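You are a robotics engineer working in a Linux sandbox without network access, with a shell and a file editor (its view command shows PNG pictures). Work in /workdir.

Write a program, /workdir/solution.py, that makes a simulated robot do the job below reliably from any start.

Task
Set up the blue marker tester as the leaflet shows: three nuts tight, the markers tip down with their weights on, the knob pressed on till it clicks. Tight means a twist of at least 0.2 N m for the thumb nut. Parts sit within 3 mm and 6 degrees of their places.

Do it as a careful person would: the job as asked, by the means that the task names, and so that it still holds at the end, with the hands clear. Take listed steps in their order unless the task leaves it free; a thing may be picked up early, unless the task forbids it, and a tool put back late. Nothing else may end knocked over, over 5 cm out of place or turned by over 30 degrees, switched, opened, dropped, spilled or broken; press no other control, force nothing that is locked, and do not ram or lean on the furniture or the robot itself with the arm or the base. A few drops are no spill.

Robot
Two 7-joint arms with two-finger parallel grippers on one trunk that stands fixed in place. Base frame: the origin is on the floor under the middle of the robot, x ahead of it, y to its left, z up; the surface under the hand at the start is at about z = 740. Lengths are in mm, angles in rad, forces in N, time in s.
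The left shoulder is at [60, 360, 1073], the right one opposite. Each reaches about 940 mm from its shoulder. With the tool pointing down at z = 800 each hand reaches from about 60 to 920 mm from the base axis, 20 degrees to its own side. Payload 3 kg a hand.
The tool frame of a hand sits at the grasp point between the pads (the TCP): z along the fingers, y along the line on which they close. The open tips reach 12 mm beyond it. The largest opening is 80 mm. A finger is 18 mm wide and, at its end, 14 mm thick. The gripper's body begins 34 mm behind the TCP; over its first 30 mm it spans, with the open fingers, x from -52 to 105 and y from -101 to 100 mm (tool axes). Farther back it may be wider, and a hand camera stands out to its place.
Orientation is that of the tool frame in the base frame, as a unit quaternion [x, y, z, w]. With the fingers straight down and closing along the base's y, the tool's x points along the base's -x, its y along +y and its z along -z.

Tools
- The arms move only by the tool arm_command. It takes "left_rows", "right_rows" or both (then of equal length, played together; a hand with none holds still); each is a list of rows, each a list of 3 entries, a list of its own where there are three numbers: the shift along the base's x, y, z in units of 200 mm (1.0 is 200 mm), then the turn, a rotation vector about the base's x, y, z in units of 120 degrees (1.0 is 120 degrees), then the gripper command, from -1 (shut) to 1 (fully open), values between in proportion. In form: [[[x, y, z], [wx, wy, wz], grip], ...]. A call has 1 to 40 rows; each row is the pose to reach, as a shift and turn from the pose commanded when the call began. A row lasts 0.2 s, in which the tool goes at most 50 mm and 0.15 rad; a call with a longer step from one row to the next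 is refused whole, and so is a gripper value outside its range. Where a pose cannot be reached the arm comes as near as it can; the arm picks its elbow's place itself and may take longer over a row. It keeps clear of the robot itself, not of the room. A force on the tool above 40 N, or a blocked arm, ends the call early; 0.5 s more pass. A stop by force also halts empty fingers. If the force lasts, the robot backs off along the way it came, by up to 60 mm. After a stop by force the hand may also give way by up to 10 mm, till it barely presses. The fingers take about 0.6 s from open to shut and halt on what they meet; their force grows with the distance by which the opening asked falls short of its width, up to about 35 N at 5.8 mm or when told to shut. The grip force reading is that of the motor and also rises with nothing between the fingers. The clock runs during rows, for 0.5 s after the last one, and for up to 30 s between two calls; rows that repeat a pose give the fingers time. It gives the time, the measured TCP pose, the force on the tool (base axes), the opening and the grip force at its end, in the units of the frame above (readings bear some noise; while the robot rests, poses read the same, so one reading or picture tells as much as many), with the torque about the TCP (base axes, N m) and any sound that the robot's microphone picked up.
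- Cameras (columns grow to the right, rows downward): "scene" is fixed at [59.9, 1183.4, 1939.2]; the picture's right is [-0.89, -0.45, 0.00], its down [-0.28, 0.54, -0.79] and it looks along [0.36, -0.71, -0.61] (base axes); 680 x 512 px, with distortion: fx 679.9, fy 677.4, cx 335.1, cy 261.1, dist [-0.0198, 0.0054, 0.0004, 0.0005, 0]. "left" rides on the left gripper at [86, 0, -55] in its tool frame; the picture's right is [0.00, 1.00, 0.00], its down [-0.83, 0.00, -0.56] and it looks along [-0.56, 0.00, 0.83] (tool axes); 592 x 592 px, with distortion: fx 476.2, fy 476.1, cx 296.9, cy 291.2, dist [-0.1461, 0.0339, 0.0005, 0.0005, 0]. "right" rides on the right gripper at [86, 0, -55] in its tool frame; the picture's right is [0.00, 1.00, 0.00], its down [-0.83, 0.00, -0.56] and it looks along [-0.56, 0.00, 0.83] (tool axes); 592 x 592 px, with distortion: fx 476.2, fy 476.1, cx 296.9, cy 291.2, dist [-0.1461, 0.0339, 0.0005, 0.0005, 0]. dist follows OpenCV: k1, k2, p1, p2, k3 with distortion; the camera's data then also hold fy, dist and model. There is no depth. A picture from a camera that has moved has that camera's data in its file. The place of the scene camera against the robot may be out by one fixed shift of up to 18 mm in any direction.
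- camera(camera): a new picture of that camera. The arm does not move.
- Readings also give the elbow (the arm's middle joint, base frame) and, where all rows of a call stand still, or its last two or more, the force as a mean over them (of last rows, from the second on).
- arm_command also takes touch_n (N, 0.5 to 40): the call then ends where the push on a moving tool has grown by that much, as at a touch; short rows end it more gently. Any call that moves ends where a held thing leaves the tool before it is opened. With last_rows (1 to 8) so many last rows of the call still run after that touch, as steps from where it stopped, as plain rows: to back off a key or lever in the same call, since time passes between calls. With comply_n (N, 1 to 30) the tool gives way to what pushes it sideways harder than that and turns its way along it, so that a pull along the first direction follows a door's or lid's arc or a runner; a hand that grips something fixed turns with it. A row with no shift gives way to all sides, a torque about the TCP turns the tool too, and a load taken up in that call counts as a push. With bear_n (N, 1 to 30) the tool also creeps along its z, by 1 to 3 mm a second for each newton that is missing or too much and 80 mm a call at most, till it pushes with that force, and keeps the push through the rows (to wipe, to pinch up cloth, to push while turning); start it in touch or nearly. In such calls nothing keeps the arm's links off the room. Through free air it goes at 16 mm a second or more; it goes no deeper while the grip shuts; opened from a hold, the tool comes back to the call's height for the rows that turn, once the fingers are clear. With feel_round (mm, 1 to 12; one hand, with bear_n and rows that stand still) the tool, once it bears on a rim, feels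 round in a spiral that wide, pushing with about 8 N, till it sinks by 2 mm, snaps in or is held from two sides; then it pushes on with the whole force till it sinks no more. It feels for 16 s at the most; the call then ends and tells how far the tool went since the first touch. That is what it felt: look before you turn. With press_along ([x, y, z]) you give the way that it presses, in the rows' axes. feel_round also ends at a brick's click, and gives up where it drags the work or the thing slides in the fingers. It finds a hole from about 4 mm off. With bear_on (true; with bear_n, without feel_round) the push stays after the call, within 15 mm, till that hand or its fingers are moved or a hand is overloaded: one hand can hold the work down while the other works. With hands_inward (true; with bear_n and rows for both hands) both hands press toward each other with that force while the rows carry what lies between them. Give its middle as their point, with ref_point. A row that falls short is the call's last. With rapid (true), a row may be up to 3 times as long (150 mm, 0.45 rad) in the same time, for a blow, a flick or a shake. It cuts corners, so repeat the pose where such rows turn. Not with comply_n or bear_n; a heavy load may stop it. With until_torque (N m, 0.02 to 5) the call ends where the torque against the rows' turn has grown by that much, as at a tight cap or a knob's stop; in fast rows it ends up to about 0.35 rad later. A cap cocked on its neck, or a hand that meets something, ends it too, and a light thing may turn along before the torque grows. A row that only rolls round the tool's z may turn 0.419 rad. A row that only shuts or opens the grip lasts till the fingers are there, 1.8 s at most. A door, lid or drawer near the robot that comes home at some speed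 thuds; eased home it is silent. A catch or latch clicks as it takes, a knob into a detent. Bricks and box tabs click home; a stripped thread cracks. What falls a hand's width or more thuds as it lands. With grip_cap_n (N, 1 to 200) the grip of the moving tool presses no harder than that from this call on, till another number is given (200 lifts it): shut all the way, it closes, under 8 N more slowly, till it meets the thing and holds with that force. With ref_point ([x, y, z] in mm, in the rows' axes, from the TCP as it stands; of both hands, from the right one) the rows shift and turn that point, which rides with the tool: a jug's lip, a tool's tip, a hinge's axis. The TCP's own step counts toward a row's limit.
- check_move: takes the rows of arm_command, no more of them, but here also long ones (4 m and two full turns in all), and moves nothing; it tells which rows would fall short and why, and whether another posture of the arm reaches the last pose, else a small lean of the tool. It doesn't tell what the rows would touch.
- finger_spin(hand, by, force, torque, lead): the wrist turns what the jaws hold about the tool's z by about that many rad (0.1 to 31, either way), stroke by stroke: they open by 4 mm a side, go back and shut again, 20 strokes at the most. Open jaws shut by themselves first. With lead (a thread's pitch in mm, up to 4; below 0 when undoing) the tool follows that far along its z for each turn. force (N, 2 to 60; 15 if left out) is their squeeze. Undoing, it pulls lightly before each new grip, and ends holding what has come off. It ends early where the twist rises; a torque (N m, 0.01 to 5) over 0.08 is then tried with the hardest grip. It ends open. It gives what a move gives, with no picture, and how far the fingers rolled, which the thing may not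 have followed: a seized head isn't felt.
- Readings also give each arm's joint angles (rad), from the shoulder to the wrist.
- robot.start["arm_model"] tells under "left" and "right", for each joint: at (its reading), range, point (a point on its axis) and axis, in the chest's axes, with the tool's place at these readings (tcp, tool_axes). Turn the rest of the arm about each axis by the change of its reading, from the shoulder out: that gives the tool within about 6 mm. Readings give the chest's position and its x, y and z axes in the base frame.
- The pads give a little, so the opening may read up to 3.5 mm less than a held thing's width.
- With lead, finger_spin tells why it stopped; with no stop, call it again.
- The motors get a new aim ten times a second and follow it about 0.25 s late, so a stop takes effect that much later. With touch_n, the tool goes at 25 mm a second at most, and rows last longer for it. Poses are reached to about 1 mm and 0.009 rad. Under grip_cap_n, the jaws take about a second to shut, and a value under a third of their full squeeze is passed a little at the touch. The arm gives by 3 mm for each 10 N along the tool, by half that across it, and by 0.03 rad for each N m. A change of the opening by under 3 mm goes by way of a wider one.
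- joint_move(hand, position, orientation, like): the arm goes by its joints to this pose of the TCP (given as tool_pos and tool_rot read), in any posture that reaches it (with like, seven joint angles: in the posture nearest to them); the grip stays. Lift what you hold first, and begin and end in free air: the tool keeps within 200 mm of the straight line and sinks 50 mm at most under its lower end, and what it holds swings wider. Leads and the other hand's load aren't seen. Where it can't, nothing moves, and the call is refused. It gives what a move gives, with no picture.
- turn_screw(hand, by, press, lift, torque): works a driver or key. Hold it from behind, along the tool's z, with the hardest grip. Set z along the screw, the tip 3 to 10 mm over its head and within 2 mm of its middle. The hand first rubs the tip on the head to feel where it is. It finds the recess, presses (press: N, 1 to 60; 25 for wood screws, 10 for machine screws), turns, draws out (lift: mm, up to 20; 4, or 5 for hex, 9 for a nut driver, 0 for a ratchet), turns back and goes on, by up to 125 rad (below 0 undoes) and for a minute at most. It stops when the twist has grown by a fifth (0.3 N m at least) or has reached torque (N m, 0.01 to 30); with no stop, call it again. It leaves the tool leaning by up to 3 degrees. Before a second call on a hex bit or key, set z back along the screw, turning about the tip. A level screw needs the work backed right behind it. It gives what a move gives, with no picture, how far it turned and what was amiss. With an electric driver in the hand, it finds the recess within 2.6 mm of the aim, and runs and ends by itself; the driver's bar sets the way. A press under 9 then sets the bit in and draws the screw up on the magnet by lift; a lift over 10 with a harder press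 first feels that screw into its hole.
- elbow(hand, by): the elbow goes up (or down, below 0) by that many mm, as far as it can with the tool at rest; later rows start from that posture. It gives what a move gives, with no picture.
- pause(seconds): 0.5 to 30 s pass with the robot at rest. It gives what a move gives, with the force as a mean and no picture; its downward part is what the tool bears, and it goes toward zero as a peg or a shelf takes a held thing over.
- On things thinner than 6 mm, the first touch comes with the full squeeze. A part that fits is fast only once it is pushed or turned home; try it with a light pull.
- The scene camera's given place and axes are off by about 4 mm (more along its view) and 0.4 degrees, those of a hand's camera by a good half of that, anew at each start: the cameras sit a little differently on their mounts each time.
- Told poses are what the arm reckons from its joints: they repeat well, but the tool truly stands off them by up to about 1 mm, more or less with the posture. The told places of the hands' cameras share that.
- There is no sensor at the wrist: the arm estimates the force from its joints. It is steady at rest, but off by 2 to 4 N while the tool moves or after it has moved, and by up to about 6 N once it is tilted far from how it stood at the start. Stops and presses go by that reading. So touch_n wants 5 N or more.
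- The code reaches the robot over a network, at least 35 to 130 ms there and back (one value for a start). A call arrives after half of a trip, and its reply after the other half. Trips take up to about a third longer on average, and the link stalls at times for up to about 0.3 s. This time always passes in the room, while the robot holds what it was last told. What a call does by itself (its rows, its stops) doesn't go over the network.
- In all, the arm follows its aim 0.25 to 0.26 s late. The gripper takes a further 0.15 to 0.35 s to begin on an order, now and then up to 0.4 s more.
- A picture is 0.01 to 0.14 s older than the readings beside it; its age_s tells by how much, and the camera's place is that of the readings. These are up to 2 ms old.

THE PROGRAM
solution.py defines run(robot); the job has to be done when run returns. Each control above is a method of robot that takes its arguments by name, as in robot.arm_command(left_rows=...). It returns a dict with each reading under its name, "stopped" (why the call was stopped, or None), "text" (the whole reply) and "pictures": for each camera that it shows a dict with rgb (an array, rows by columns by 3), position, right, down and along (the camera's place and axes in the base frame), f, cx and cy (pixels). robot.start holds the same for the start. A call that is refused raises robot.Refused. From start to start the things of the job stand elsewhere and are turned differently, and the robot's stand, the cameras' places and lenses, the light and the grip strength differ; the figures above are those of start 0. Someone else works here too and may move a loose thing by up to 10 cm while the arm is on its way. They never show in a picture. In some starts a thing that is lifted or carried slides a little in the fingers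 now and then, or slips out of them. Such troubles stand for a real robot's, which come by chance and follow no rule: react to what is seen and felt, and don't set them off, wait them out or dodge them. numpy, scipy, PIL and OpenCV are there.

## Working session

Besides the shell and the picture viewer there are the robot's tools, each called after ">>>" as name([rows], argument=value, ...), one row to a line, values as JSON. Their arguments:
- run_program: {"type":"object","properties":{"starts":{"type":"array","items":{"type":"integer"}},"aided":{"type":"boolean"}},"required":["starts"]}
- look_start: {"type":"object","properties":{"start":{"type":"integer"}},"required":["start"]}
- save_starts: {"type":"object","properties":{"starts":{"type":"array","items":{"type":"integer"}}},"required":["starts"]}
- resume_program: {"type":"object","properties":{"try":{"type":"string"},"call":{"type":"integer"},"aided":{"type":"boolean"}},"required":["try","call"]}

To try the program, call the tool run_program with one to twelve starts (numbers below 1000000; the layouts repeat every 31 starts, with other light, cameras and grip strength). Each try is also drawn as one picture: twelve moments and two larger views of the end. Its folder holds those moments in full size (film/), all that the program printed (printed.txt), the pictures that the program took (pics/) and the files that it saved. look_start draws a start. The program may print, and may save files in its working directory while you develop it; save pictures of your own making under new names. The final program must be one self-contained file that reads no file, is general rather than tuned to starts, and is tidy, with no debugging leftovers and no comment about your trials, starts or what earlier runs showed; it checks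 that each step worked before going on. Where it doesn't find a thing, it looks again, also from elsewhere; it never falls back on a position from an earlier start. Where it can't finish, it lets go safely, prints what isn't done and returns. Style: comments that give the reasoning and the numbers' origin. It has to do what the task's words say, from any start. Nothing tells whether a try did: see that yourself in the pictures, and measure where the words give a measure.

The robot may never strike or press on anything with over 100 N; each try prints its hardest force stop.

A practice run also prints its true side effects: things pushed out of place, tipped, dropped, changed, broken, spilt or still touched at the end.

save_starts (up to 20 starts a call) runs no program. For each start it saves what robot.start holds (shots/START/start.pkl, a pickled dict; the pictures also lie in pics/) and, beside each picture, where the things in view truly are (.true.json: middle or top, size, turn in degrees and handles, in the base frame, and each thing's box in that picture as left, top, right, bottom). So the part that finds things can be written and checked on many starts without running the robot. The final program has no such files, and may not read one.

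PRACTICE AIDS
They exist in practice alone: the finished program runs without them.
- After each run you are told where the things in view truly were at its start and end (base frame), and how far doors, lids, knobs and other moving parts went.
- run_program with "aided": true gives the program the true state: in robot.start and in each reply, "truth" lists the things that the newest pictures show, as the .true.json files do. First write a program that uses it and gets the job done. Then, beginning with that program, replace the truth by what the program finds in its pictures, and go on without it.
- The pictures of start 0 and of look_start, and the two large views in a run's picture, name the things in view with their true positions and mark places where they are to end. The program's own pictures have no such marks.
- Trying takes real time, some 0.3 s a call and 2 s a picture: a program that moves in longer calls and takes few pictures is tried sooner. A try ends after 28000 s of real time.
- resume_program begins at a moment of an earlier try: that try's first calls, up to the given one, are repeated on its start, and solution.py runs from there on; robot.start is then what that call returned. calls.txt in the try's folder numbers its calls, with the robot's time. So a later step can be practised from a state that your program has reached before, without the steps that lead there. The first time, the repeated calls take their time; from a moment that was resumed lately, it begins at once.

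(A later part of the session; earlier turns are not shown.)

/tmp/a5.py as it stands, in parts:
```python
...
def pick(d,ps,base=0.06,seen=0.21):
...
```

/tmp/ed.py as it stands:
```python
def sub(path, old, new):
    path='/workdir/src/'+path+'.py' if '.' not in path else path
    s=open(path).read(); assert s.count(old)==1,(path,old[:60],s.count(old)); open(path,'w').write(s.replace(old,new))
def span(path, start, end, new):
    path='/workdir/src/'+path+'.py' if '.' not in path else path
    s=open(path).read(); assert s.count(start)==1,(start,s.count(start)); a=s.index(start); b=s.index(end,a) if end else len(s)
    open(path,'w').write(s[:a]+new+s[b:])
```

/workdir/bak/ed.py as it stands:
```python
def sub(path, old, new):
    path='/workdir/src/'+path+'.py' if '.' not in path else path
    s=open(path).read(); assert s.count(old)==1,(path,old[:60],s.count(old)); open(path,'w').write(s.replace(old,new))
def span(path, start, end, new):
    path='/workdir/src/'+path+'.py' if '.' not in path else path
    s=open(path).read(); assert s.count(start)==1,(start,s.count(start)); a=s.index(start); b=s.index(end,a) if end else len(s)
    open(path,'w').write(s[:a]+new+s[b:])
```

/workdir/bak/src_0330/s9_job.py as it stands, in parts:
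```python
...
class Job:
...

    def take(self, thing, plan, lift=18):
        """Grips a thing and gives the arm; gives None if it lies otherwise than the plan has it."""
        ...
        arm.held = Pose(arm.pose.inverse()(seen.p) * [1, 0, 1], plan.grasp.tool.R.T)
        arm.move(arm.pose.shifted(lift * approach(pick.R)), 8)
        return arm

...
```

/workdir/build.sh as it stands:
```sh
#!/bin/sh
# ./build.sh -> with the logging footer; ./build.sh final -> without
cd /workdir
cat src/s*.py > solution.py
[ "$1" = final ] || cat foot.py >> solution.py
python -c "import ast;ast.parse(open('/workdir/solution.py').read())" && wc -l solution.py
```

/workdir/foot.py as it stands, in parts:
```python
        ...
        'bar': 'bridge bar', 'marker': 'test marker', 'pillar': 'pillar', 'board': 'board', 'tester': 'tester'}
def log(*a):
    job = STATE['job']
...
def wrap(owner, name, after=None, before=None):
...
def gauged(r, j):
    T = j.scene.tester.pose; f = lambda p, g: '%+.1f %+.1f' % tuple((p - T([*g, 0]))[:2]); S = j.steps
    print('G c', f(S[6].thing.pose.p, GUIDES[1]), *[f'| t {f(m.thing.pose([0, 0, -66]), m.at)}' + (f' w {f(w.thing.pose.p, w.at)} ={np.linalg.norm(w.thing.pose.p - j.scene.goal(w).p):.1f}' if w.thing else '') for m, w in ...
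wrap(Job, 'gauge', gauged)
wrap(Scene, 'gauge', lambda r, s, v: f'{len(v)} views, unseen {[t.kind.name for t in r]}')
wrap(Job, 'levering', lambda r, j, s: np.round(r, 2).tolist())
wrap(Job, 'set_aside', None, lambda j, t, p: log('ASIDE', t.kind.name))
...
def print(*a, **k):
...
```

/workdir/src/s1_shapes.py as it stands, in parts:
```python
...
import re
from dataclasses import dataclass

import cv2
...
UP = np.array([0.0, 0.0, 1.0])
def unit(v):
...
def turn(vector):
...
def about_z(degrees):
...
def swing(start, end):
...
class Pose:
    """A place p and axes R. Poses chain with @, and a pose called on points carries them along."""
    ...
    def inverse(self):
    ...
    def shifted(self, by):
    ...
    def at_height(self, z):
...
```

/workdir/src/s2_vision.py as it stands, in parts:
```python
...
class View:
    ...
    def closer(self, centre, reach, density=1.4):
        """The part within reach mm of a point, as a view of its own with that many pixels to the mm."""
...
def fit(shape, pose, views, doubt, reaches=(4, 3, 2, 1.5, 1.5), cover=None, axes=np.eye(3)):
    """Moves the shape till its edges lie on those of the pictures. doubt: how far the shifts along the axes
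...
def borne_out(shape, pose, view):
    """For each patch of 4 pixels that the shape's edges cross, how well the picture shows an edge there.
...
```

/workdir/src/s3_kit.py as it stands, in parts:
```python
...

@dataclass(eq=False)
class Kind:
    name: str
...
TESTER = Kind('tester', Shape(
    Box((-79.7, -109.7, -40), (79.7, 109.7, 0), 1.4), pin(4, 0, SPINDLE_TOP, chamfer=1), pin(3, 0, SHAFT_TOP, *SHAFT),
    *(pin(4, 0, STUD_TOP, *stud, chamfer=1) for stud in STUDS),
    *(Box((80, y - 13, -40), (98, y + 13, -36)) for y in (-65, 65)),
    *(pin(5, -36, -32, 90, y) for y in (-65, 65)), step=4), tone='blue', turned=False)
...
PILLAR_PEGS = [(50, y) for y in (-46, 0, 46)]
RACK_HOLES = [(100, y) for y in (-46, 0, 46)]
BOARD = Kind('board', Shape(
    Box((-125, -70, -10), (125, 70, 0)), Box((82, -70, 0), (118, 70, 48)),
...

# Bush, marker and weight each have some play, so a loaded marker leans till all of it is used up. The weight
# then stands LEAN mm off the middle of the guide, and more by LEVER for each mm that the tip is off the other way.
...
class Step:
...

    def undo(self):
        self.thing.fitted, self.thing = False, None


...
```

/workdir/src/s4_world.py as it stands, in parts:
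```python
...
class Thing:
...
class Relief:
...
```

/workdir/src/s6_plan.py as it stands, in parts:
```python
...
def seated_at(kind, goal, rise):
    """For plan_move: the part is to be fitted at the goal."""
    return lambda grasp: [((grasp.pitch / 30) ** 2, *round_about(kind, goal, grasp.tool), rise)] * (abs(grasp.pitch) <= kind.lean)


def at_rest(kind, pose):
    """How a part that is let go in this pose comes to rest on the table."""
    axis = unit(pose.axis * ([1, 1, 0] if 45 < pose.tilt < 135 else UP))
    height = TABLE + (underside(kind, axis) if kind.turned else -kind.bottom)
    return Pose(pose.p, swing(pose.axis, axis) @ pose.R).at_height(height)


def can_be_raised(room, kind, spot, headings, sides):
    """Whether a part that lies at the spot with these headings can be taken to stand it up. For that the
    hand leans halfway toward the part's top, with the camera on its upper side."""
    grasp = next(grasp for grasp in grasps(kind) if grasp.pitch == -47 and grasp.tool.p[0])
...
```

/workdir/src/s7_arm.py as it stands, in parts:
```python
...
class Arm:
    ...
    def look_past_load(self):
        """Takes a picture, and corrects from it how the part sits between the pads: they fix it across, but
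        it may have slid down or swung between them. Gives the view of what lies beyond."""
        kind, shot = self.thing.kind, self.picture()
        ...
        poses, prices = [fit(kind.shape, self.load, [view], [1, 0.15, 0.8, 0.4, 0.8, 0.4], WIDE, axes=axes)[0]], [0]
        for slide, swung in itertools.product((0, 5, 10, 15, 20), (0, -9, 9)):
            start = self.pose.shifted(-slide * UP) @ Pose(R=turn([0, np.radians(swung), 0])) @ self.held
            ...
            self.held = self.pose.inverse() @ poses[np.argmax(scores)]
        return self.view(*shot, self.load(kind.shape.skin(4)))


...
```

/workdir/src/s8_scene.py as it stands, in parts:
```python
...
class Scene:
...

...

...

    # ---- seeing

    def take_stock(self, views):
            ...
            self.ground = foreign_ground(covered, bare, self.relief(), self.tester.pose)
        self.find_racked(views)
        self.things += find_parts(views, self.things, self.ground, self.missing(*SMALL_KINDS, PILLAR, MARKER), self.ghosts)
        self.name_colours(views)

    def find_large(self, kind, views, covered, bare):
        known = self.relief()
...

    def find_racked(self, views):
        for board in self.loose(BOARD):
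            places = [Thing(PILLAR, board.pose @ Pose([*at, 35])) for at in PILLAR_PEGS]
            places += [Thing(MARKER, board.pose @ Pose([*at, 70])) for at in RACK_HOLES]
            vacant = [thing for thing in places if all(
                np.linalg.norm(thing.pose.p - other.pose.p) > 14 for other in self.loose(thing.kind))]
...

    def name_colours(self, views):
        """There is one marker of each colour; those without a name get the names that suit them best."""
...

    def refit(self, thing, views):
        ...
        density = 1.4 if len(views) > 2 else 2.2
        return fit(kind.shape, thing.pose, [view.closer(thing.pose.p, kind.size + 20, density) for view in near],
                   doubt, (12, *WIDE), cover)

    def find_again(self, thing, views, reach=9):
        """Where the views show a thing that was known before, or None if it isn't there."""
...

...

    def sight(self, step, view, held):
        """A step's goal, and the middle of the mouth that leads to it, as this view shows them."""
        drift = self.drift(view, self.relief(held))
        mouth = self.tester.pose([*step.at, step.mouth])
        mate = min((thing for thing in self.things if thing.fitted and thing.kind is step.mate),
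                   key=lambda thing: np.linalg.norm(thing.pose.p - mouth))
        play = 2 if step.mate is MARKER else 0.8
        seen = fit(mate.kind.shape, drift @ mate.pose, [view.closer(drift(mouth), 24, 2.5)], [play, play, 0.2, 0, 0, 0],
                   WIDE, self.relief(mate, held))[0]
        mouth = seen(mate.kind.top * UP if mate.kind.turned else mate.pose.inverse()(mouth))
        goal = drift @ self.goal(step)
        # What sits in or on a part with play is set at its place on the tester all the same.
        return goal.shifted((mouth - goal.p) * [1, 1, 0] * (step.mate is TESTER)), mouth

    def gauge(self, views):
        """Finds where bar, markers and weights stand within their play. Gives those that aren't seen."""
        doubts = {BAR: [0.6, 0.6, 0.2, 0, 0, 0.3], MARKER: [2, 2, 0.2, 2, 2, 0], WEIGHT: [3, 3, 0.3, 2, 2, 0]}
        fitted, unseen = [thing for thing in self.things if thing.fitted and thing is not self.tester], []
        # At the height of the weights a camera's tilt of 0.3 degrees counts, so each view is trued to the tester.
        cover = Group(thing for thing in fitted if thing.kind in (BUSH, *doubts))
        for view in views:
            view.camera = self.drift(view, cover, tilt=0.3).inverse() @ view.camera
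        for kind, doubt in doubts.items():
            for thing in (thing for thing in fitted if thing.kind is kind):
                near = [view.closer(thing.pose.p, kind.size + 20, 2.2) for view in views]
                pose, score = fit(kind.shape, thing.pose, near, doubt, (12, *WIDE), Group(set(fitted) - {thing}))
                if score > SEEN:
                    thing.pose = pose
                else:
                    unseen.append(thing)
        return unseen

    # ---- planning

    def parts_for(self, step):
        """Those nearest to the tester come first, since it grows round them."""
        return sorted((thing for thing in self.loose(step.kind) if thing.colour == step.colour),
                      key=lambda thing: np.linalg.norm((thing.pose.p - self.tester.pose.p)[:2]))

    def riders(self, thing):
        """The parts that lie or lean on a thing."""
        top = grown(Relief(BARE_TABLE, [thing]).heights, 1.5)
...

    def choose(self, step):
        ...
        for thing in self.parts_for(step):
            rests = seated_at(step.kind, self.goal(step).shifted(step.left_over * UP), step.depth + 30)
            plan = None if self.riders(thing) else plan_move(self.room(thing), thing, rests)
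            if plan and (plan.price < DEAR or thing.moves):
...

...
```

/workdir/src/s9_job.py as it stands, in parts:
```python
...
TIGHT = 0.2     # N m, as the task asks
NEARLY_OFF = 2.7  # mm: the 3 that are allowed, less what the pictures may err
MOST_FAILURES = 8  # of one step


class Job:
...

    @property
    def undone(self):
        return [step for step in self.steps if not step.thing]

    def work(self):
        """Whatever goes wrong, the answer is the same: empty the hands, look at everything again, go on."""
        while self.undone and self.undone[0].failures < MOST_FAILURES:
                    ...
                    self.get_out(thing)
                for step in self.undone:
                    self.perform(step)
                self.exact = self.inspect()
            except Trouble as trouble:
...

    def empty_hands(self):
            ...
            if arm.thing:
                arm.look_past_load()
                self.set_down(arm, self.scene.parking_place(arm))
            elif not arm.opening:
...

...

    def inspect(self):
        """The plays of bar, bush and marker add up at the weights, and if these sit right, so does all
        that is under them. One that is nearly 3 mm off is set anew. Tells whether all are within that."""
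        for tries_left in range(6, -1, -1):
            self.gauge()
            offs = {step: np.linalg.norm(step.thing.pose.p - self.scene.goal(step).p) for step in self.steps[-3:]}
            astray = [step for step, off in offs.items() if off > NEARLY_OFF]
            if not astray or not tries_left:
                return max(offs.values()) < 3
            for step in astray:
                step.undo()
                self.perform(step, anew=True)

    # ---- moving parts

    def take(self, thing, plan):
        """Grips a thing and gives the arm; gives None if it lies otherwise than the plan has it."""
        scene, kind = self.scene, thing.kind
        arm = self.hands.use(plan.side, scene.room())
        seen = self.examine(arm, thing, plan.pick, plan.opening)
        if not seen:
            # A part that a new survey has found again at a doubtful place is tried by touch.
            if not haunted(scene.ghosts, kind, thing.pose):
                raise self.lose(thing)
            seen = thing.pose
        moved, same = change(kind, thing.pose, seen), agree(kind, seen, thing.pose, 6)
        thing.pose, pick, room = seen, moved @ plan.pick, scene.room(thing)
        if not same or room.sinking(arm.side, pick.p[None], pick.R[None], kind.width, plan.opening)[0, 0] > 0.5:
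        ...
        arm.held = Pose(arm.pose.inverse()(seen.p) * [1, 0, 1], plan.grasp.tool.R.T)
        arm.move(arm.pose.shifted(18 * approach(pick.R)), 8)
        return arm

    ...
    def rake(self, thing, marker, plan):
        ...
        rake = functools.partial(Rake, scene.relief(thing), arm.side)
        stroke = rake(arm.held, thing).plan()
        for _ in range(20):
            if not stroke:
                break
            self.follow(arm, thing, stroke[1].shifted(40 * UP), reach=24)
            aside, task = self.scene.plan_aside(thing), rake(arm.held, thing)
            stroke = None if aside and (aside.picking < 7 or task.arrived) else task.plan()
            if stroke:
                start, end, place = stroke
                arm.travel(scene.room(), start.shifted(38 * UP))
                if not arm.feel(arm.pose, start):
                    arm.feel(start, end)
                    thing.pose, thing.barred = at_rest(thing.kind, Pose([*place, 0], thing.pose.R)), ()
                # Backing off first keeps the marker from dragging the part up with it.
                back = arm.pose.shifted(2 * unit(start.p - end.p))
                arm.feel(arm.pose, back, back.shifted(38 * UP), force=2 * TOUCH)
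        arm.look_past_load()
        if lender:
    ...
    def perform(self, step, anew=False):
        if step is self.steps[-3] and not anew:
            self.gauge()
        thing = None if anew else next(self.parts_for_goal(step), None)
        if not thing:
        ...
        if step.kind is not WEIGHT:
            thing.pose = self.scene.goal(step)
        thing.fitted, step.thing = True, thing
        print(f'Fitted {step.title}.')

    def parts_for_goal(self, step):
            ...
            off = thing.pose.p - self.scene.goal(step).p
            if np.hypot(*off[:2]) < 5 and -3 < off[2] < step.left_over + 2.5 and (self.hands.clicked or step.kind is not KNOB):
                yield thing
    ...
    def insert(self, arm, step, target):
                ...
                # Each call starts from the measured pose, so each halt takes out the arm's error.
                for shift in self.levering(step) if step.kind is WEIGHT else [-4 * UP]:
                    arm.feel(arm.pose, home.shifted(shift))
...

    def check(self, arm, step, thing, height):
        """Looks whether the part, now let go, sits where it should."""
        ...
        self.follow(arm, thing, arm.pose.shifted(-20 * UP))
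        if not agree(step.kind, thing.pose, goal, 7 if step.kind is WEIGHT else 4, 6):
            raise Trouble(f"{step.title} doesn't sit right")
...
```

```bash
cd /workdir; cat > /tmp/e1.py <<'EOF'
exec(open('/tmp/ed.py').read())
# 1 in-hand fit
span('s7_arm', "        for slide, swung in itertools.product((0, 5, 10, 15, 20), (0, -9, 9)):", "        return self.view(*shot, self.load", '''        for aside, slide, swung in itertools.product((0, -4, 4, -8, 8), (0, 5, 10, 15, 20), (0, -9, 9)):
            start = self.pose.shifted(aside * axes[:, 0] - slide * UP) @ Pose(R=turn([0, np.radians(swung), 0])) @ self.held
            poses.append(fit(kind.shape, start, [view], [1.5, 0.15, 2, 0.4, 3, 0.4], WIDE, axes=axes)[0])
            # One view confuses slide and swing a little, so a fit that has moved must be clearly better.
            prices.append(0.12 + 0.02 * abs(aside) + 0.01 * slide + 0.008 * abs(swung))
        proofs = [borne_out(kind.shape, pose, view) for pose in poses]
        scores = np.array([proof.sum() for proof in proofs]) / max(map(len, proofs))
        best = np.argmax(scores * (1 - np.array(prices)))
        if scores[best] > SEEN:
            self.held = self.pose.inverse() @ poses[best]
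''')
sub('s7_arm', "it may have slid down or swung between them.", "it may have slid or swung between them.")
# 2 refit
span('s8_scene', "        return fit(kind.shape, thing.pose, [view.closer(thing.pose.p, kind.size + 20, density) for view in near],", "    def find_again", '''        near = [view.closer(thing.pose.p, kind.size + 20, density) for view in near]
        fits = [(0, fit(kind.shape, thing.pose, near, doubt, (12, *WIDE), cover))]
        if fits[0][1][1] < 0.5 and thing.pose.tilt < 20 and (kind is MARKER or kind is WEIGHT and thing.lodged):
            # A marker may lean to any side in its hole, and takes its weight along.
            depth, slants = (30, (4, 8)) if kind is MARKER else (132, (2.6,))
            for slant, yaw in itertools.product(slants, range(0, 360, 60)):
                R = turn(about_z(yaw) @ [np.radians(slant), 0, 0])
                start = Pose(thing.pose(-depth * UP), R) @ Pose(depth * UP)
                fits.append((0.1, fit(kind.shape, start, near, doubt, WIDE, cover)))
        return max(fits, key=lambda entry: entry[1][1] - entry[0])[1]

''')
# 3 ghosts
sub('s8_scene', "        self.find_racked(views)\n", '''        for board in self.loose(BOARD):
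            self.find_at(views, [Thing(PILLAR, board.pose @ Pose([*at, 35])) for at in PILLAR_PEGS]
                         + [Thing(MARKER, board.pose @ Pose([*at, 70])) for at in RACK_HOLES])
''')
sub('s8_scene', "        self.name_colours(views)\n\n", '''        self.find_at(views, [ghost for ghost in self.ghosts if ghost.lodged and self.missing(ghost.kind)])
        self.name_colours(views)

''')
span('s8_scene', "    def find_racked(self, views):", "    def name_colours", '''    def find_at(self, views, guesses):
        """Takes up those of the guessed things that the views show and that are still missing."""
        fits = [(guess, *self.refit(guess, views)) for guess in guesses if self.vacant(guess)]
        for guess, pose, score in sorted(fits, key=lambda entry: -entry[2]):
            if score > SEEN and self.missing(guess.kind) and self.vacant(guess):
                self.things.append(Thing(guess.kind, pose, lodged=guess.lodged))

    def vacant(self, guess):
        return all(np.linalg.norm(guess.pose.p - thing.pose.p) > 14 for thing in self.things if thing.kind is guess.kind)

''')
# 5 rake
span('s9_job', "        stroke = rake(arm.held, thing).plan()\n", "        arm.look_past_load()\n        if lender", '''        stroke = rake(arm.held, thing).plan()
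        for strokes in range(20):
            if not stroke:
                break
            self.follow(arm, thing, stroke[1].shifted(40 * UP), reach=24)
            aside, task = strokes and self.scene.plan_aside(thing), rake(arm.held, thing)
            stroke = None if aside and (aside.picking < 7 or task.arrived) else task.plan()
            if stroke:
                start, end, place = stroke
                arm.travel(scene.room(), start.shifted(38 * UP))
                if not arm.feel(arm.pose, start):
                    arm.feel(start, end)
                    thing.pose, thing.barred = at_rest(thing.kind, Pose([*place, 0], thing.pose.R)), ()
                # Backing off first keeps the marker from dragging the part up with it.
                back = arm.pose.shifted(2 * unit(start.p - end.p))
                arm.feel(arm.pose, back, back.shifted(38 * UP), force=2 * TOUCH)
''')
# 6 weights
span('s3_kit', "# Bush, marker and weight each have some play", "@dataclass(eq=False)\nclass Step", '''# Bush, marker and weight each have some play, so a loaded marker leans till all of it is used up: the weight
# then stands 2.8 mm off the middle of the guide, and more by LEVER for each mm that the tip is off the other way.
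# That leaves little of the 3 mm that are allowed. So the bar is set to one end of its own play, 0.7 mm,
# each tip right under its guide, and the markers are made to lean back the other way.
LEVER = 0.74


''')
sub('s3_kit', "    def undo(self):", '''    @property
    def slack(self):
        """The mm by which a part that is home may be off its place, through its play and the pictures' errors."""
        return {WEIGHT: 10, MARKER: 6}.get(self.kind, 4.5)

    def undo(self):''')
sub('s6_plan', '''    return lambda grasp: [((grasp.pitch / 30) ** 2, *round_about(kind, goal, grasp.tool), rise)] * (abs(grasp.pitch) <= kind.lean)
''', '''    return lambda grasp: [((grasp.pitch / 30) ** 2, *round_about(kind, goal, grasp.tool), rise)] * (abs(grasp.pitch) <= kind.lean)


def tip_in_view(goal, rise):
    """For plan_move: a marker is to be fitted at the goal. The camera sees its tip only from across the bar."""
    def rests(grasp):
        for price, ps, Rs, _ in seated_at(MARKER, goal, rise)(grasp):
            eyes = goal.inverse()(ps + Rs @ NOMINAL_MOUNT.p) - MARKER.bottom * UP
            # The bar's edge is 18 mm beside the tip and 54 mm over it; the nose needs 4 mm more.
            clear = np.abs(eyes[:, 0]) > 22 / 54 * eyes[:, 2]
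            yield from ((price + extra, ps[these], Rs[these], rise) for extra, these in ((0, clear), (4, ~clear)) if these.any())
    return rests
''')
sub('s8_scene', "            rests = seated_at(step.kind, self.goal(step).shifted(step.left_over * UP), step.depth + 30)\n",
 "            goal, rise = self.goal(step).shifted(step.left_over * UP), step.depth + 30\n            rests = tip_in_view(goal, rise) if step.kind is MARKER else seated_at(step.kind, goal, rise)\n")
sub('s8_scene', "    # ---- seeing\n", '''    def place(self, step):
        """The goal, or for what stands in a guide, the goal as the bar's play has moved it."""
        goal = self.goal(step)
        if step.mate is TESTER:
            return goal
        bar = next(thing for thing in self.things if thing.kind is BAR)
        return goal.shifted((bar.pose([0, step.at[1], 0]) - goal.p) * [1, 1, 0])

    def tip_offset(self, step, pose):
        """From the middle of a step's guide to the tip of a marker in this pose."""
        return (pose(MARKER.bottom * UP) - self.place(step).p) * [1, 1, 0]

    # ---- seeing
''')
span('s8_scene', "    def sight(self, step, view, held):", "    # ---- planning", '''    def sight(self, step, view, held):
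        """A step's place, and the middle of the mouth that leads to it, as this view shows them."""
        drift = self.drift(view, self.relief(held))
        mouth = self.place(step).at_height(self.tester.pose.p[2] + step.mouth).p
        mate = min((thing for thing in self.things if thing.fitted and thing.kind is step.mate),
                   key=lambda thing: np.linalg.norm(thing.pose.p - mouth))
        play = 2 if step.mate is MARKER else 0.8
        seen = fit(mate.kind.shape, drift @ mate.pose, [view.closer(drift(mouth), 24, 2.5)], [play, play, 0.2, 0, 0, 0],
                   WIDE, self.relief(mate, held))[0]
        mouth = seen(mate.kind.top * UP if mate.kind.turned else mate.pose.inverse()(mouth))
        place = drift @ self.place(step)
        off = (mouth - place.p) * [1, 1, 0]
        if step.mate is TESTER:
            return place.shifted(off), mouth
        # A marker leans as far as it can. Pushed further, its tip would be levered away, so a weight comes down
        # nearer to the middle by its own play.
        return place, mouth - 0.7 * unit(off) * (step.mate is MARKER)

    def true_up(self, view):
        """Between tips and weights a camera's tilt of 0.3 degrees counts, so this trues the view to the tester."""
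        cover = Group(thing for thing in self.things if thing.lodged and thing.kind in (BAR, BUSH, MARKER, WEIGHT))
        view.camera = self.drift(view, cover, tilt=0.3).inverse() @ view.camera

    def round_about(self, thing):
        """What may hide a part on the tester."""
        return Group(other for other in self.without(thing) if other.lodged)

    def sight_tip(self, step, view, marker):
        """How far the tip of a marker that is held in its bush is off the guide's middle; nothing if it isn't seen."""
        self.true_up(view)
        place = self.place(step)
        pose, score = fit(MARKER.shape, place, [view.closer(place(MARKER.bottom * UP), 30, 2.5)], [1.5, 1.5, 0.1, 0.3, 0.3, 0],
                          WIDE, self.round_about(marker))
        return self.tip_offset(step, pose) * (score > SEEN)

    def gauge(self, views):
        """Finds where the parts that have play stand within it. Gives those that aren't seen."""
        doubts = {DISC: [0.4, 0.4, 0.2, 0, 0, 0], BAR: [0.6, 0.6, 0.2, 0, 0, 0.3], MARKER: [2, 2, 0.2, 2, 2, 0],
                  WEIGHT: [3, 3, 0.3, 2, 2, 0]}
        unseen = []
        for view in views:
            self.true_up(view)
        for kind, doubt in doubts.items():
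            for thing in (thing for thing in self.things if thing.fitted and thing.kind is kind):
                near = [view.closer(thing.pose.p, kind.size + 20, 2.2) for view in views]
                pose, score = fit(kind.shape, thing.pose, near, doubt, (12, *WIDE), self.round_about(thing))
                if score > SEEN:
                    thing.pose = pose
                else:
                    unseen.append(thing)
        return unseen

''')
sub('s9_job', "NEARLY_OFF = 2.7  # mm: the 3 that are allowed, less what the pictures may err\n", '''NEARLY_OFF = 2.7  # mm: the 3 that are allowed, less what the pictures may err
TIP_OFF = 0.8     # mm from the guide's middle; with its tip further off, a marker rolls round to lean away from it
''')
sub('s9_job', '''                for step in self.undone:
                    self.perform(step)
''', '''                for _, alike in itertools.groupby(self.undone, key=lambda step: step.kind):
                    for i, step in enumerate(alike):
                        if not i and step.kind in (MARKER, WEIGHT):
                            self.inspect()
                        self.perform(step)
''')
span('s9_job', "    def inspect(self):", "    # ---- moving parts", '''    def inspect(self):
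        """The plays of bar, bush and marker add up at the weights, and if these sit right, so does all that is
        under them. A weight that is nearly 3 mm off is set anew, and a tip that is off is set right beforehand.
        Tells whether all weights are within the 3 mm."""
        scene = self.scene
        for tries_left in range(5, -1, -1):
            self.gauge()
            offs = {step: np.linalg.norm(step.thing.pose.p - scene.goal(step).p) for step in self.steps[-3:] if step.thing}
            astray = []
            for marker, weight in zip(self.steps[-6:-3], self.steps[-3:]):
                tip_off = marker.thing and np.linalg.norm(scene.tip_offset(marker, marker.thing.pose)) > TIP_OFF
                if offs[weight] > NEARLY_OFF if weight.thing else tip_off:
                    astray.append((tip_off and marker, weight.thing and weight))
            if not astray or not tries_left:
                return all(off < 3 for off in offs.values())
            for marker, weight in astray:
                if weight:
                    thing = weight.thing
                    weight.undo()
                    if marker and (plan := scene.plan_aside(thing)):
                        self.set_aside(thing, plan)
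                if marker:
                    self.reseat(marker)
                if weight:
                    self.perform(weight, anew=True)

''')
sub('s9_job', "    def take(self, thing, plan):", "    def take(self, thing, plan, lift=18):")
sub('s9_job', "        arm.move(arm.pose.shifted(18 * approach(pick.R)), 8)\n        return arm", "        arm.move(arm.pose.shifted(lift * approach(pick.R)), 8)\n        return arm")
sub('s9_job', '''        if step is self.steps[-3] and not anew:
            self.gauge()
''', '')
sub('s9_job', "            thing.pose = self.scene.goal(step)\n        thing.fitted", "            thing.pose = self.scene.place(step)\n        thing.fitted")
sub('s9_job', "            if np.hypot(*off[:2]) < 5 and", "            if np.hypot(*off[:2]) < step.slack and")
span('s9_job', "                for shift in self.levering(step) if", "    def check(self, arm, step", '''                arm.feel(arm.pose, home.shifted(self.tipping(step) if step.kind is WEIGHT else -4 * UP))
            if self.short(arm, step, home) and attempt:
                arm.play([(arm.pose, 0)] * 2, bear_n=12 + 10 * (step.kind is KNOB), feel_round=4, press_along=[0, 0, -1])
                arm.feel(arm.pose, arm.pose.at_height(home.p[2] - 4))
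            if not self.short(arm, step, home):
                if step.kind is BAR:
                    # Twice its play to the left, since the arm gives.
                    arm.move(arm.pose.shifted(self.scene.tester.pose.R @ [0, 1.6, 0]))
                if step.kind is MARKER:
                    self.centre_tip(arm, step)
                arm.let_go()
                return self.check(arm, step, thing, step.left_over)
            arm.move(arm.pose.at_height(entry.p[2] + HOVER), 8)
        raise Trouble(f"{step.title} doesn't go home")

    def centre_tip(self, arm, step):
        """Sets a marker down anew till its tip is right under the guide. Each move errs by some 0.4 mm."""
        down = arm.pose.p[2] - 0.4
        for _ in range(7):
            off = self.scene.sight_tip(step, arm.look(), arm.thing)
            if np.linalg.norm(off) < TIP_OFF / 2:
                break
            there = arm.pose.shifted(-off).at_height(down)
            arm.play([(pose, 0) for pose in (arm.pose.at_height(down + 3), *[there.shifted(3 * UP)] * 2, there, there)])

    def reseat(self, step):
        """Grips a marker where it stands, to set its tip right."""
        marker = step.thing
        plan = plan_move(self.scene.room(marker), marker, tip_in_view(marker.pose, 60))
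        if plan:
            step.undo()
            if arm := self.take(marker, replace(plan, pick=plan.place, opening=MARKER.width + RELEASE), lift=0):
                self.centre_tip(arm, step)
                arm.let_go()
            self.perform(step)

    def tipping(self, step):
        """From a weight's place to where it is let go, just above its seat: far enough to the side to tip the
        marker over, not so far as to lever its tip. The side is that on which the lean takes it least far off."""
        marker = self.steps[self.steps.index(step) - 3].thing
        guide = self.scene.place(step).p - self.scene.goal(step).p
        return 1.85 * unit(LEVER * self.scene.tip_offset(step, marker.pose) - guide) + 1.2 * UP

    def short(self, arm, step, home):
        off = arm.pose.p - home.p
        if step.kind is KNOB:
            return not self.hands.clicked
        return off[2] > (1.8 if step.kind is NUT else 3) or np.hypot(*off[:2]) > 6

''')
sub('s9_job', "goal, 7 if step.kind is WEIGHT else 4, 6):", "goal, step.slack, 6):")
sub('s1_shapes', "from dataclasses import dataclass\n", "from dataclasses import dataclass, replace\n")
sub('foot.py', "wrap(Job, 'levering', lambda r, j, s: np.round(r, 2).tolist())", "wrap(Job, 'tipping', lambda r, j, s: np.round(r, 2).tolist())\nwrap(Scene, 'sight_tip', lambda r, s, *a: np.round(r, 2).tolist())\nwrap(Job, 'reseat', None, lambda j, s: print('RESEAT', s.title))")
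sub('foot.py', "for m, w in zip(S[-6:-3], S[-3:])])", "for m, w in zip(S[-6:-3], S[-3:]) if m.thing])")
sub('foot.py', "def log(*a):", "def log(*a):")
EOF
sed -i "s#'.' not in path else path#'.' not in path else '/workdir/'+path#" /tmp/ed.py; python /tmp/e1.py && ./build.sh; ls runs | tail -12; grep -n "STEP the bar" runs/038*/log.txt
```

```text
2479 solution.py
038_start22
038_start37
038_start39
038_start41
038_start42
038_start48
038_start51
038_start57
038_start58
038_start59
038_start9
038_start95
runs/038_start22/log.txt:438:[ 608.4 c263] STEP the bar
runs/038_start37/log.txt:331:[ 487.2 c201] STEP the bar
runs/038_start39/log.txt:383:[ 526.0 c225] STEP the bar
runs/038_start41/log.txt:377:[ 496.6 c200] STEP the bar
runs/038_start42/log.txt:338:[ 446.6 c195] STEP the bar
runs/038_start48/log.txt:358:[ 467.9 c200] STEP the bar
runs/038_start51/log.txt:315:[ 423.0 c185] STEP the bar
runs/038_start57/log.txt:487:[ 770.4 c280] STEP the bar
runs/038_start58/log.txt:284:[ 383.7 c162] STEP the bar
runs/038_start59/log.txt:386:[ 522.6 c222] STEP the bar
runs/038_start9/log.txt:432:[ 547.9 c234] STEP the bar
runs/038_start95/log.txt:462:[ 521.1 c248] STEP the bar
```

```bash
cd /workdir; cat > /tmp/e2.py <<'EOF'
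exec(open('/tmp/ed.py').read())
s=open('/workdir/src/s8_scene.py').read().replace('self.round_about(','self.screens(').replace('def round_about(self, thing)','def screens(self, thing)'); open('/workdir/src/s8_scene.py','w').write(s)
span('s8_scene', "    def parts_for(self, step):", "    def riders", '''    def parts_for(self, step):
        """Those nearest to the tester come first, since it grows round them. One that blocks the place has to be it."""
        parts = sorted((thing for thing in self.loose(step.kind) if thing.colour == step.colour),
                       key=lambda thing: np.linalg.norm((thing.pose.p - self.tester.pose.p)[:2]))
        return [thing for thing in parts if np.linalg.norm(thing.pose.p - self.goal(step).p) < 14] or parts

''')
sub('s9_job', "        thing.fitted, step.thing = True, thing\n", "        thing.fitted, thing.lodged, step.thing = True, True, thing\n")
sub('s9_job', "            there = arm.pose.shifted(-off).at_height(down)\n", """            tip = arm.load(MARKER.bottom * UP)
            there = (Pose(tip - off, swing(arm.load.axis, UP)) @ Pose(-tip) @ arm.pose).at_height(down)
""")
EOF
python /tmp/e2.py; cat > /tmp/b1.py <<'EOF'
def body(job):
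    job.work()
EOF
sed -n 280,290p runs/038_start58/log.txt | cut -c1-200; grep -n "c16[0-4] " runs/038_start58/log.txt | cut -c1-150 | head; sed -n 160,166p runs/038_start58/calls.txt | cut -c1-150
```

```text
[ 383.7 c162] picture: #34 (0.0s)
[ 383.7 c162] refit: pillar [ 791.7 -228.6  814.5] T0.2 score 0.67 (0.0s)
[ 383.7 c162] examine: pillar was [ 791.  -228.6  815. ] T0.0 seen [ 791.7 -228.6  814.5] T0.2 err [-0.3 -0.6 -0.5] trueT0 (0.1s)
[ 383.7 c162] PRINT Fitted the right pillar.
[ 383.7 c162] STEP the bar
[ 383.7 c162] TAKE bar [ 568.6 -160.   745. ] T0.0 right price 1.5 pitch 0 at [0.  0.  8.8] open 50 pick [ 568.6 -160.   753.8] lean 0 yaw 91 place [ 791.1 -140.6  863.8] lean 0 yaw 90
      . 387.9 c163 r n16  p[569.2, -164.3, 809.6] F[1.5, 0.4, -0.2] T[0.0, 0.23, 0.1] w49.7 g0 e1263  
[ 387.9 c164] picture: #35 (0.0s)
[ 387.9 c164] refit: bar [ 568.1 -161.8  745. ] T0.0 score 0.48 (0.1s)
[ 387.9 c164] examine: bar was [ 568.6 -160.   745. ] T0.0 seen [ 568.1 -161.8  745. ] T0.0 err [ 0.1 -0.8 -0. ] trueT0 (0.1s)
      . 389.1 c165 r n2  p[568.1, -161.8, 782.3] F[1.6, 0.7, -0.9] T[-0.06, 0.19, -0.09] w49.7 g0 e1248  
278:      . 381.1 c160 r n4  p[791.9, -229.7, 864.8] F[1.9, 0.1, 0.0] T[-0.07, 0.19, -0.16] w27.5 g0 e1164  
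279:      . 383.7 c161 r n10  p[838.4, -239.8, 887.4] F[0.8, 1.0, -2.0] T[-0.2, 0.24, -0.08] w27.5 g0 e1139  
286:      . 387.9 c163 r n16  p[569.2, -164.3, 809.6] F[1.5, 0.4, -0.2] T[0.0, 0.23, 0.1] w49.7 g0 e1263  
160 381.1 s arm_command
161 383.7 s arm_command
162 383.8 s camera
163 387.9 s arm_command
164 387.9 s camera
165 389.1 s arm_command
166 390.1 s arm_command
```

```bash
cd /workdir; export OMP_NUM_THREADS=1; python /tmp/exp.py 038_start58 162 /tmp/b1.py
```

```text
2481 solution.py
shot call 164 step 6 held None
```

>>> resume_program(try="038_start58", call=162, aided=true)

```text
start 58: the program ran to its end; ended at 1093 s after 342 calls; force stops 0; side effects: none; picture: runs/039_start58/film.png
truly, at the start (base frame, mm): thrust ring middle [488.0, 120.0, 745.0], turned 18.0 degrees; test disc middle [598.0, -364.0, 750.0], turned 64.0 degrees; pillar middle [766.0, 130.0, 785.0], turned -89.0 degrees; pillar middle [767.0, 84.0, 785.0], turned -89.0 degrees; bridge bar middle [597.0, -115.0, 745.0], turned -89.0 degrees; guide bush middle [636.0, -212.0, 755.0], turned -17.0 degrees; test marker middle [817.0, 84.0, 820.0], turned -89.0 degrees; load weight middle [909.0, 185.0, 754.0], turned -63.0 degrees; guide bush middle [538.0, 32.0, 755.0], turned 40.0 degrees; test marker middle [818.0, 38.0, 820.0], turned -89.0 degrees; load weight middle [624.0, 206.0, 754.0], turned 140.0 degrees; guide bush middle [474.0, -147.0, 755.0], turned -171.0 degrees; test marker middle [814.0, 131.0, 820.0], turned -89.0 degrees; load weight middle [652.0, -115.0, 754.0], turned -38.0 degrees; thumb nut middle [507.0, -60.0, 747.0], turned -36.0 degrees; thumb nut middle [501.0, -209.0, 747.0], turned -135.0 degrees
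truly, at the end (base frame, mm): test disc middle [750.0, -140.0, 800.0], turned 82.0 degrees; pillar middle [792.0, -228.0, 815.0], turned -31.0 degrees; pillar middle [792.0, -52.0, 815.0], turned -157.0 degrees; bridge bar middle [792.0, -140.0, 855.0], turned -90.0 degrees; guide bush middle [792.0, -100.0, 859.0], turned 32.0 degrees; test marker middle [791.0, -100.0, 862.0], turned -60.0 degrees; load weight middle [790.0, -179.0, 928.0], turned -146.0 degrees; guide bush middle [792.0, -140.0, 859.0], turned 17.0 degrees; test marker middle [793.0, -141.0, 862.0], turned -67.0 degrees; load weight middle [793.0, -142.0, 928.0], turned -153.0 degrees; guide bush middle [792.0, -179.0, 859.0], turned -180.0 degrees; test marker middle [791.0, -179.0, 862.0], turned -60.0 degrees; load weight middle [790.0, -100.0, 928.0], turned 30.0 degrees; thumb nut middle [750.0, -140.0, 817.0], turned -41.0 degrees; thumb nut middle [792.0, -52.0, 867.0], turned -165.0 degrees; thumb nut middle [792.0, -228.0, 867.0], turned 28.0 degrees
t838 c192 G c +0.2 +0.1
t969 c273 G c +0.2 +0.1 | t +0.2 -0.2 | t +0.5 -0.1 | t -0.3 +0.4
t1093 c342 G c +0.2 +0.1 | t +0.0 -0.2 w -1.9 -0.6 =2.0 | t +0.4 -0.0 w +1.3 -2.1 =2.5 | t -0.3 +0.4 w -1.9 +0.8 =2.0
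```

```bash
cd /workdir; L=runs/039_start58/log.txt; awk '/STEP the bar/,/STEP the left nut/' $L | cut -c1-190 | tail -22; grep -E "sight_tip|tipping|STEP|G c" $L | cut -c1-150 | tail -32
```

```text
      . 440.4 c26 r n1  p[567.4, -161.1, 753.8] F[2.3, 0.3, 1.3] T[-0.17, 0.16, 0.02] w35.9 g43 e1251  
      . 441.8 c27 r n4  p[567.2, -160.7, 771.9] F[1.7, 0.0, -2.7] T[-0.09, 0.19, -0.17] w35.9 g43 e1262  
      . 444.9 c28 r n12  p[791.5, -141.2, 902.2] F[0.5, 0.4, -1.9] T[-0.08, 0.11, -0.14] w35.9 g44 e1178  
[ 444.9 c28]    before: held [ 0.3 -0.   8.8] [ 791.5 -141.5  893.4] T0.2
[ 444.9 c29] picture: #13 (0.0s)
[ 444.9 c29] look_past_load: held [-0.4 -0.  11.3] load [ 791.5 -140.8  890.9] T0.3 err [ 0.5 -0.8 -0.1] trueT0 (2.5s)
[ 444.9 c29] drift: [ 1.1 -0.2 -0.2] yaw -0.11 (0.1s)
[ 444.9 c29] sight: goal [ 792.1 -140.9  854.8] mouth [ 792.1 -140.9  869.8] (0.1s)
      . 448.8 c30 r n3  p[791.7, -141.3, 889.6] F[1.0, 0.9, -0.6] T[-0.05, 0.17, -0.05] w35.9 g43 e1173  
      . 450.6 c31 r n6 {'touch_n': 8} p[792.5, -140.8, 868.9] F[1.5, 0.4, -1.0] T[-0.16, 0.0, 0.0] w35.9 g43 e1161  
      . 451.8 c32 r n3 {'touch_n': 8} p[792.4, -140.6, 866.3] F[2.6, 0.7, 5.0] T[-0.37, 0.14, -0.19] w35.9 g43 e1162  
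[ 451.8 c32] short: False [0.3 0.6 0.2] (0.0s)
[ 451.8 c32] short: False [0.3 0.6 0.2] (0.0s)
      . 452.8 c33 r n2  p[792.6, -140.4, 866.3] F[1.1, -0.8, 5.5] T[-0.49, 0.1, -0.23] w35.9 g43 e1161  
      . 454.8 c34 r n1  p[792.6, -140.4, 866.2] F[1.7, 0.7, 0.7] T[-0.29, 0.14, -0.29] w46.7 g0 e1161  
      . 456.2 c35 r n4  p[792.0, -139.8, 882.8] F[1.7, 0.5, -1.1] T[-0.15, 0.18, -0.21] w46.7 g0 e1169  
      . 457.6 c36 r n4  p[791.0, -144.7, 919.5] F[-0.1, 0.9, -0.3] T[-0.17, -0.1, 0.03] w46.7 g0 e1186  
[ 457.6 c37] picture: #14 (0.0s)
[ 457.6 c37] refit: bar [ 792.7 -140.8  855.1] T0.3 score 0.60 (0.1s)
[ 457.6 c37] examine: bar was [ 791.1 -140.6  855. ] T0.0 seen [ 792.7 -140.8  855.1] T0.3 err [-0.3 -0.8  0.1] trueT0 (0.1s)
[ 457.6 c37] PRINT Fitted the bar.
[ 457.6 c37] STEP the left nut
[ 407.7 c19] STEP the bar
[ 457.6 c37] STEP the left nut
[ 589.4 c80] STEP the right nut
[ 753.4 c138] STEP the left bush
[ 780.1 c154] STEP the middle bush
[ 804.1 c170] STEP the right bush
[ 838.1 c192] PRINT G c +0.2 +0.1
[ 838.1 c192] STEP the black marker
[ 867.0 c206] sight_tip: [0.6, 0.44, -0.0] (0.3s)
[ 869.0 c208] sight_tip: [0.42, 0.05, -0.0] (0.3s)
[ 871.1 c210] sight_tip: [0.41, -0.31, -0.0] (0.3s)
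[ 873.1 c212] sight_tip: [-0.02, -0.45, -0.0] (0.3s)
[ 875.2 c214] sight_tip: [0.04, -0.58, -0.0] (0.3s)
[ 877.2 c216] sight_tip: [0.01, -0.34, -0.0] (0.3s)
[ 883.6 c220] STEP the blue marker
[ 911.5 c234] sight_tip: [-0.25, -0.51, -0.0] (0.3s)
[ 913.6 c236] sight_tip: [0.58, 0.23, -0.0] (0.3s)
[ 915.6 c238] sight_tip: [-0.72, 0.12, -0.0] (0.3s)
[ 917.7 c240] sight_tip: [-0.09, 0.29, -0.0] (0.3s)
[ 923.2 c244] STEP the red marker
[ 946.7 c257] sight_tip: [-0.26, 0.63, -0.0] (0.4s)
[ 948.8 c259] sight_tip: [-0.16, 0.59, -0.0] (0.4s)
[ 950.9 c261] sight_tip: [-0.05, 0.51, -0.0] (0.4s)
[ 953.0 c263] sight_tip: [-0.04, 0.39, -0.0] (0.4s)
[ 968.6 c273] PRINT G c +0.2 +0.1 | t +0.2 -0.2 | t +0.5 -0.1 | t -0.3 +0.4
[ 968.6 c273] STEP the left weight
[ 991.0 c284] tipping: [-1.65, -0.84, 1.2] (0.0s)
[ 996.6 c289] STEP the middle weight
[1016.8 c300] tipping: [-0.22, -1.84, 1.2] (0.0s)
[1023.0 c305] STEP the right weight
[1078.3 c331] tipping: [-1.57, 0.97, 1.2] (0.0s)
[1093.1 c342] PRINT G c +0.2 +0.1 | t +0.0 -0.2 w -1.9 -0.6 =2.0 | t +0.4 -0.0 w +1.3 -2.1 =2.5 | t -0.3 +0.4 w -1.9 +0.8 =2.0
```

```bash
cd /workdir; cat > /tmp/e3.py <<'EOF'
exec(open('/tmp/ed.py').read())
sub('s9_job', """                    # Twice its play to the left, since the arm gives.
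                    arm.move(arm.pose.shifted(self.scene.tester.pose.R @ [0, 1.6, 0]))""", """                    # To the left end of its play. The arm gives by the rest, which makes about 12 N.
                    arm.move(arm.pose.shifted(self.scene.tester.pose.R @ [0, 3, 0.5]))""")
EOF
python /tmp/e3.py; ./build.sh; cp -r src bak/src_0810
```

```text
2481 solution.py
```

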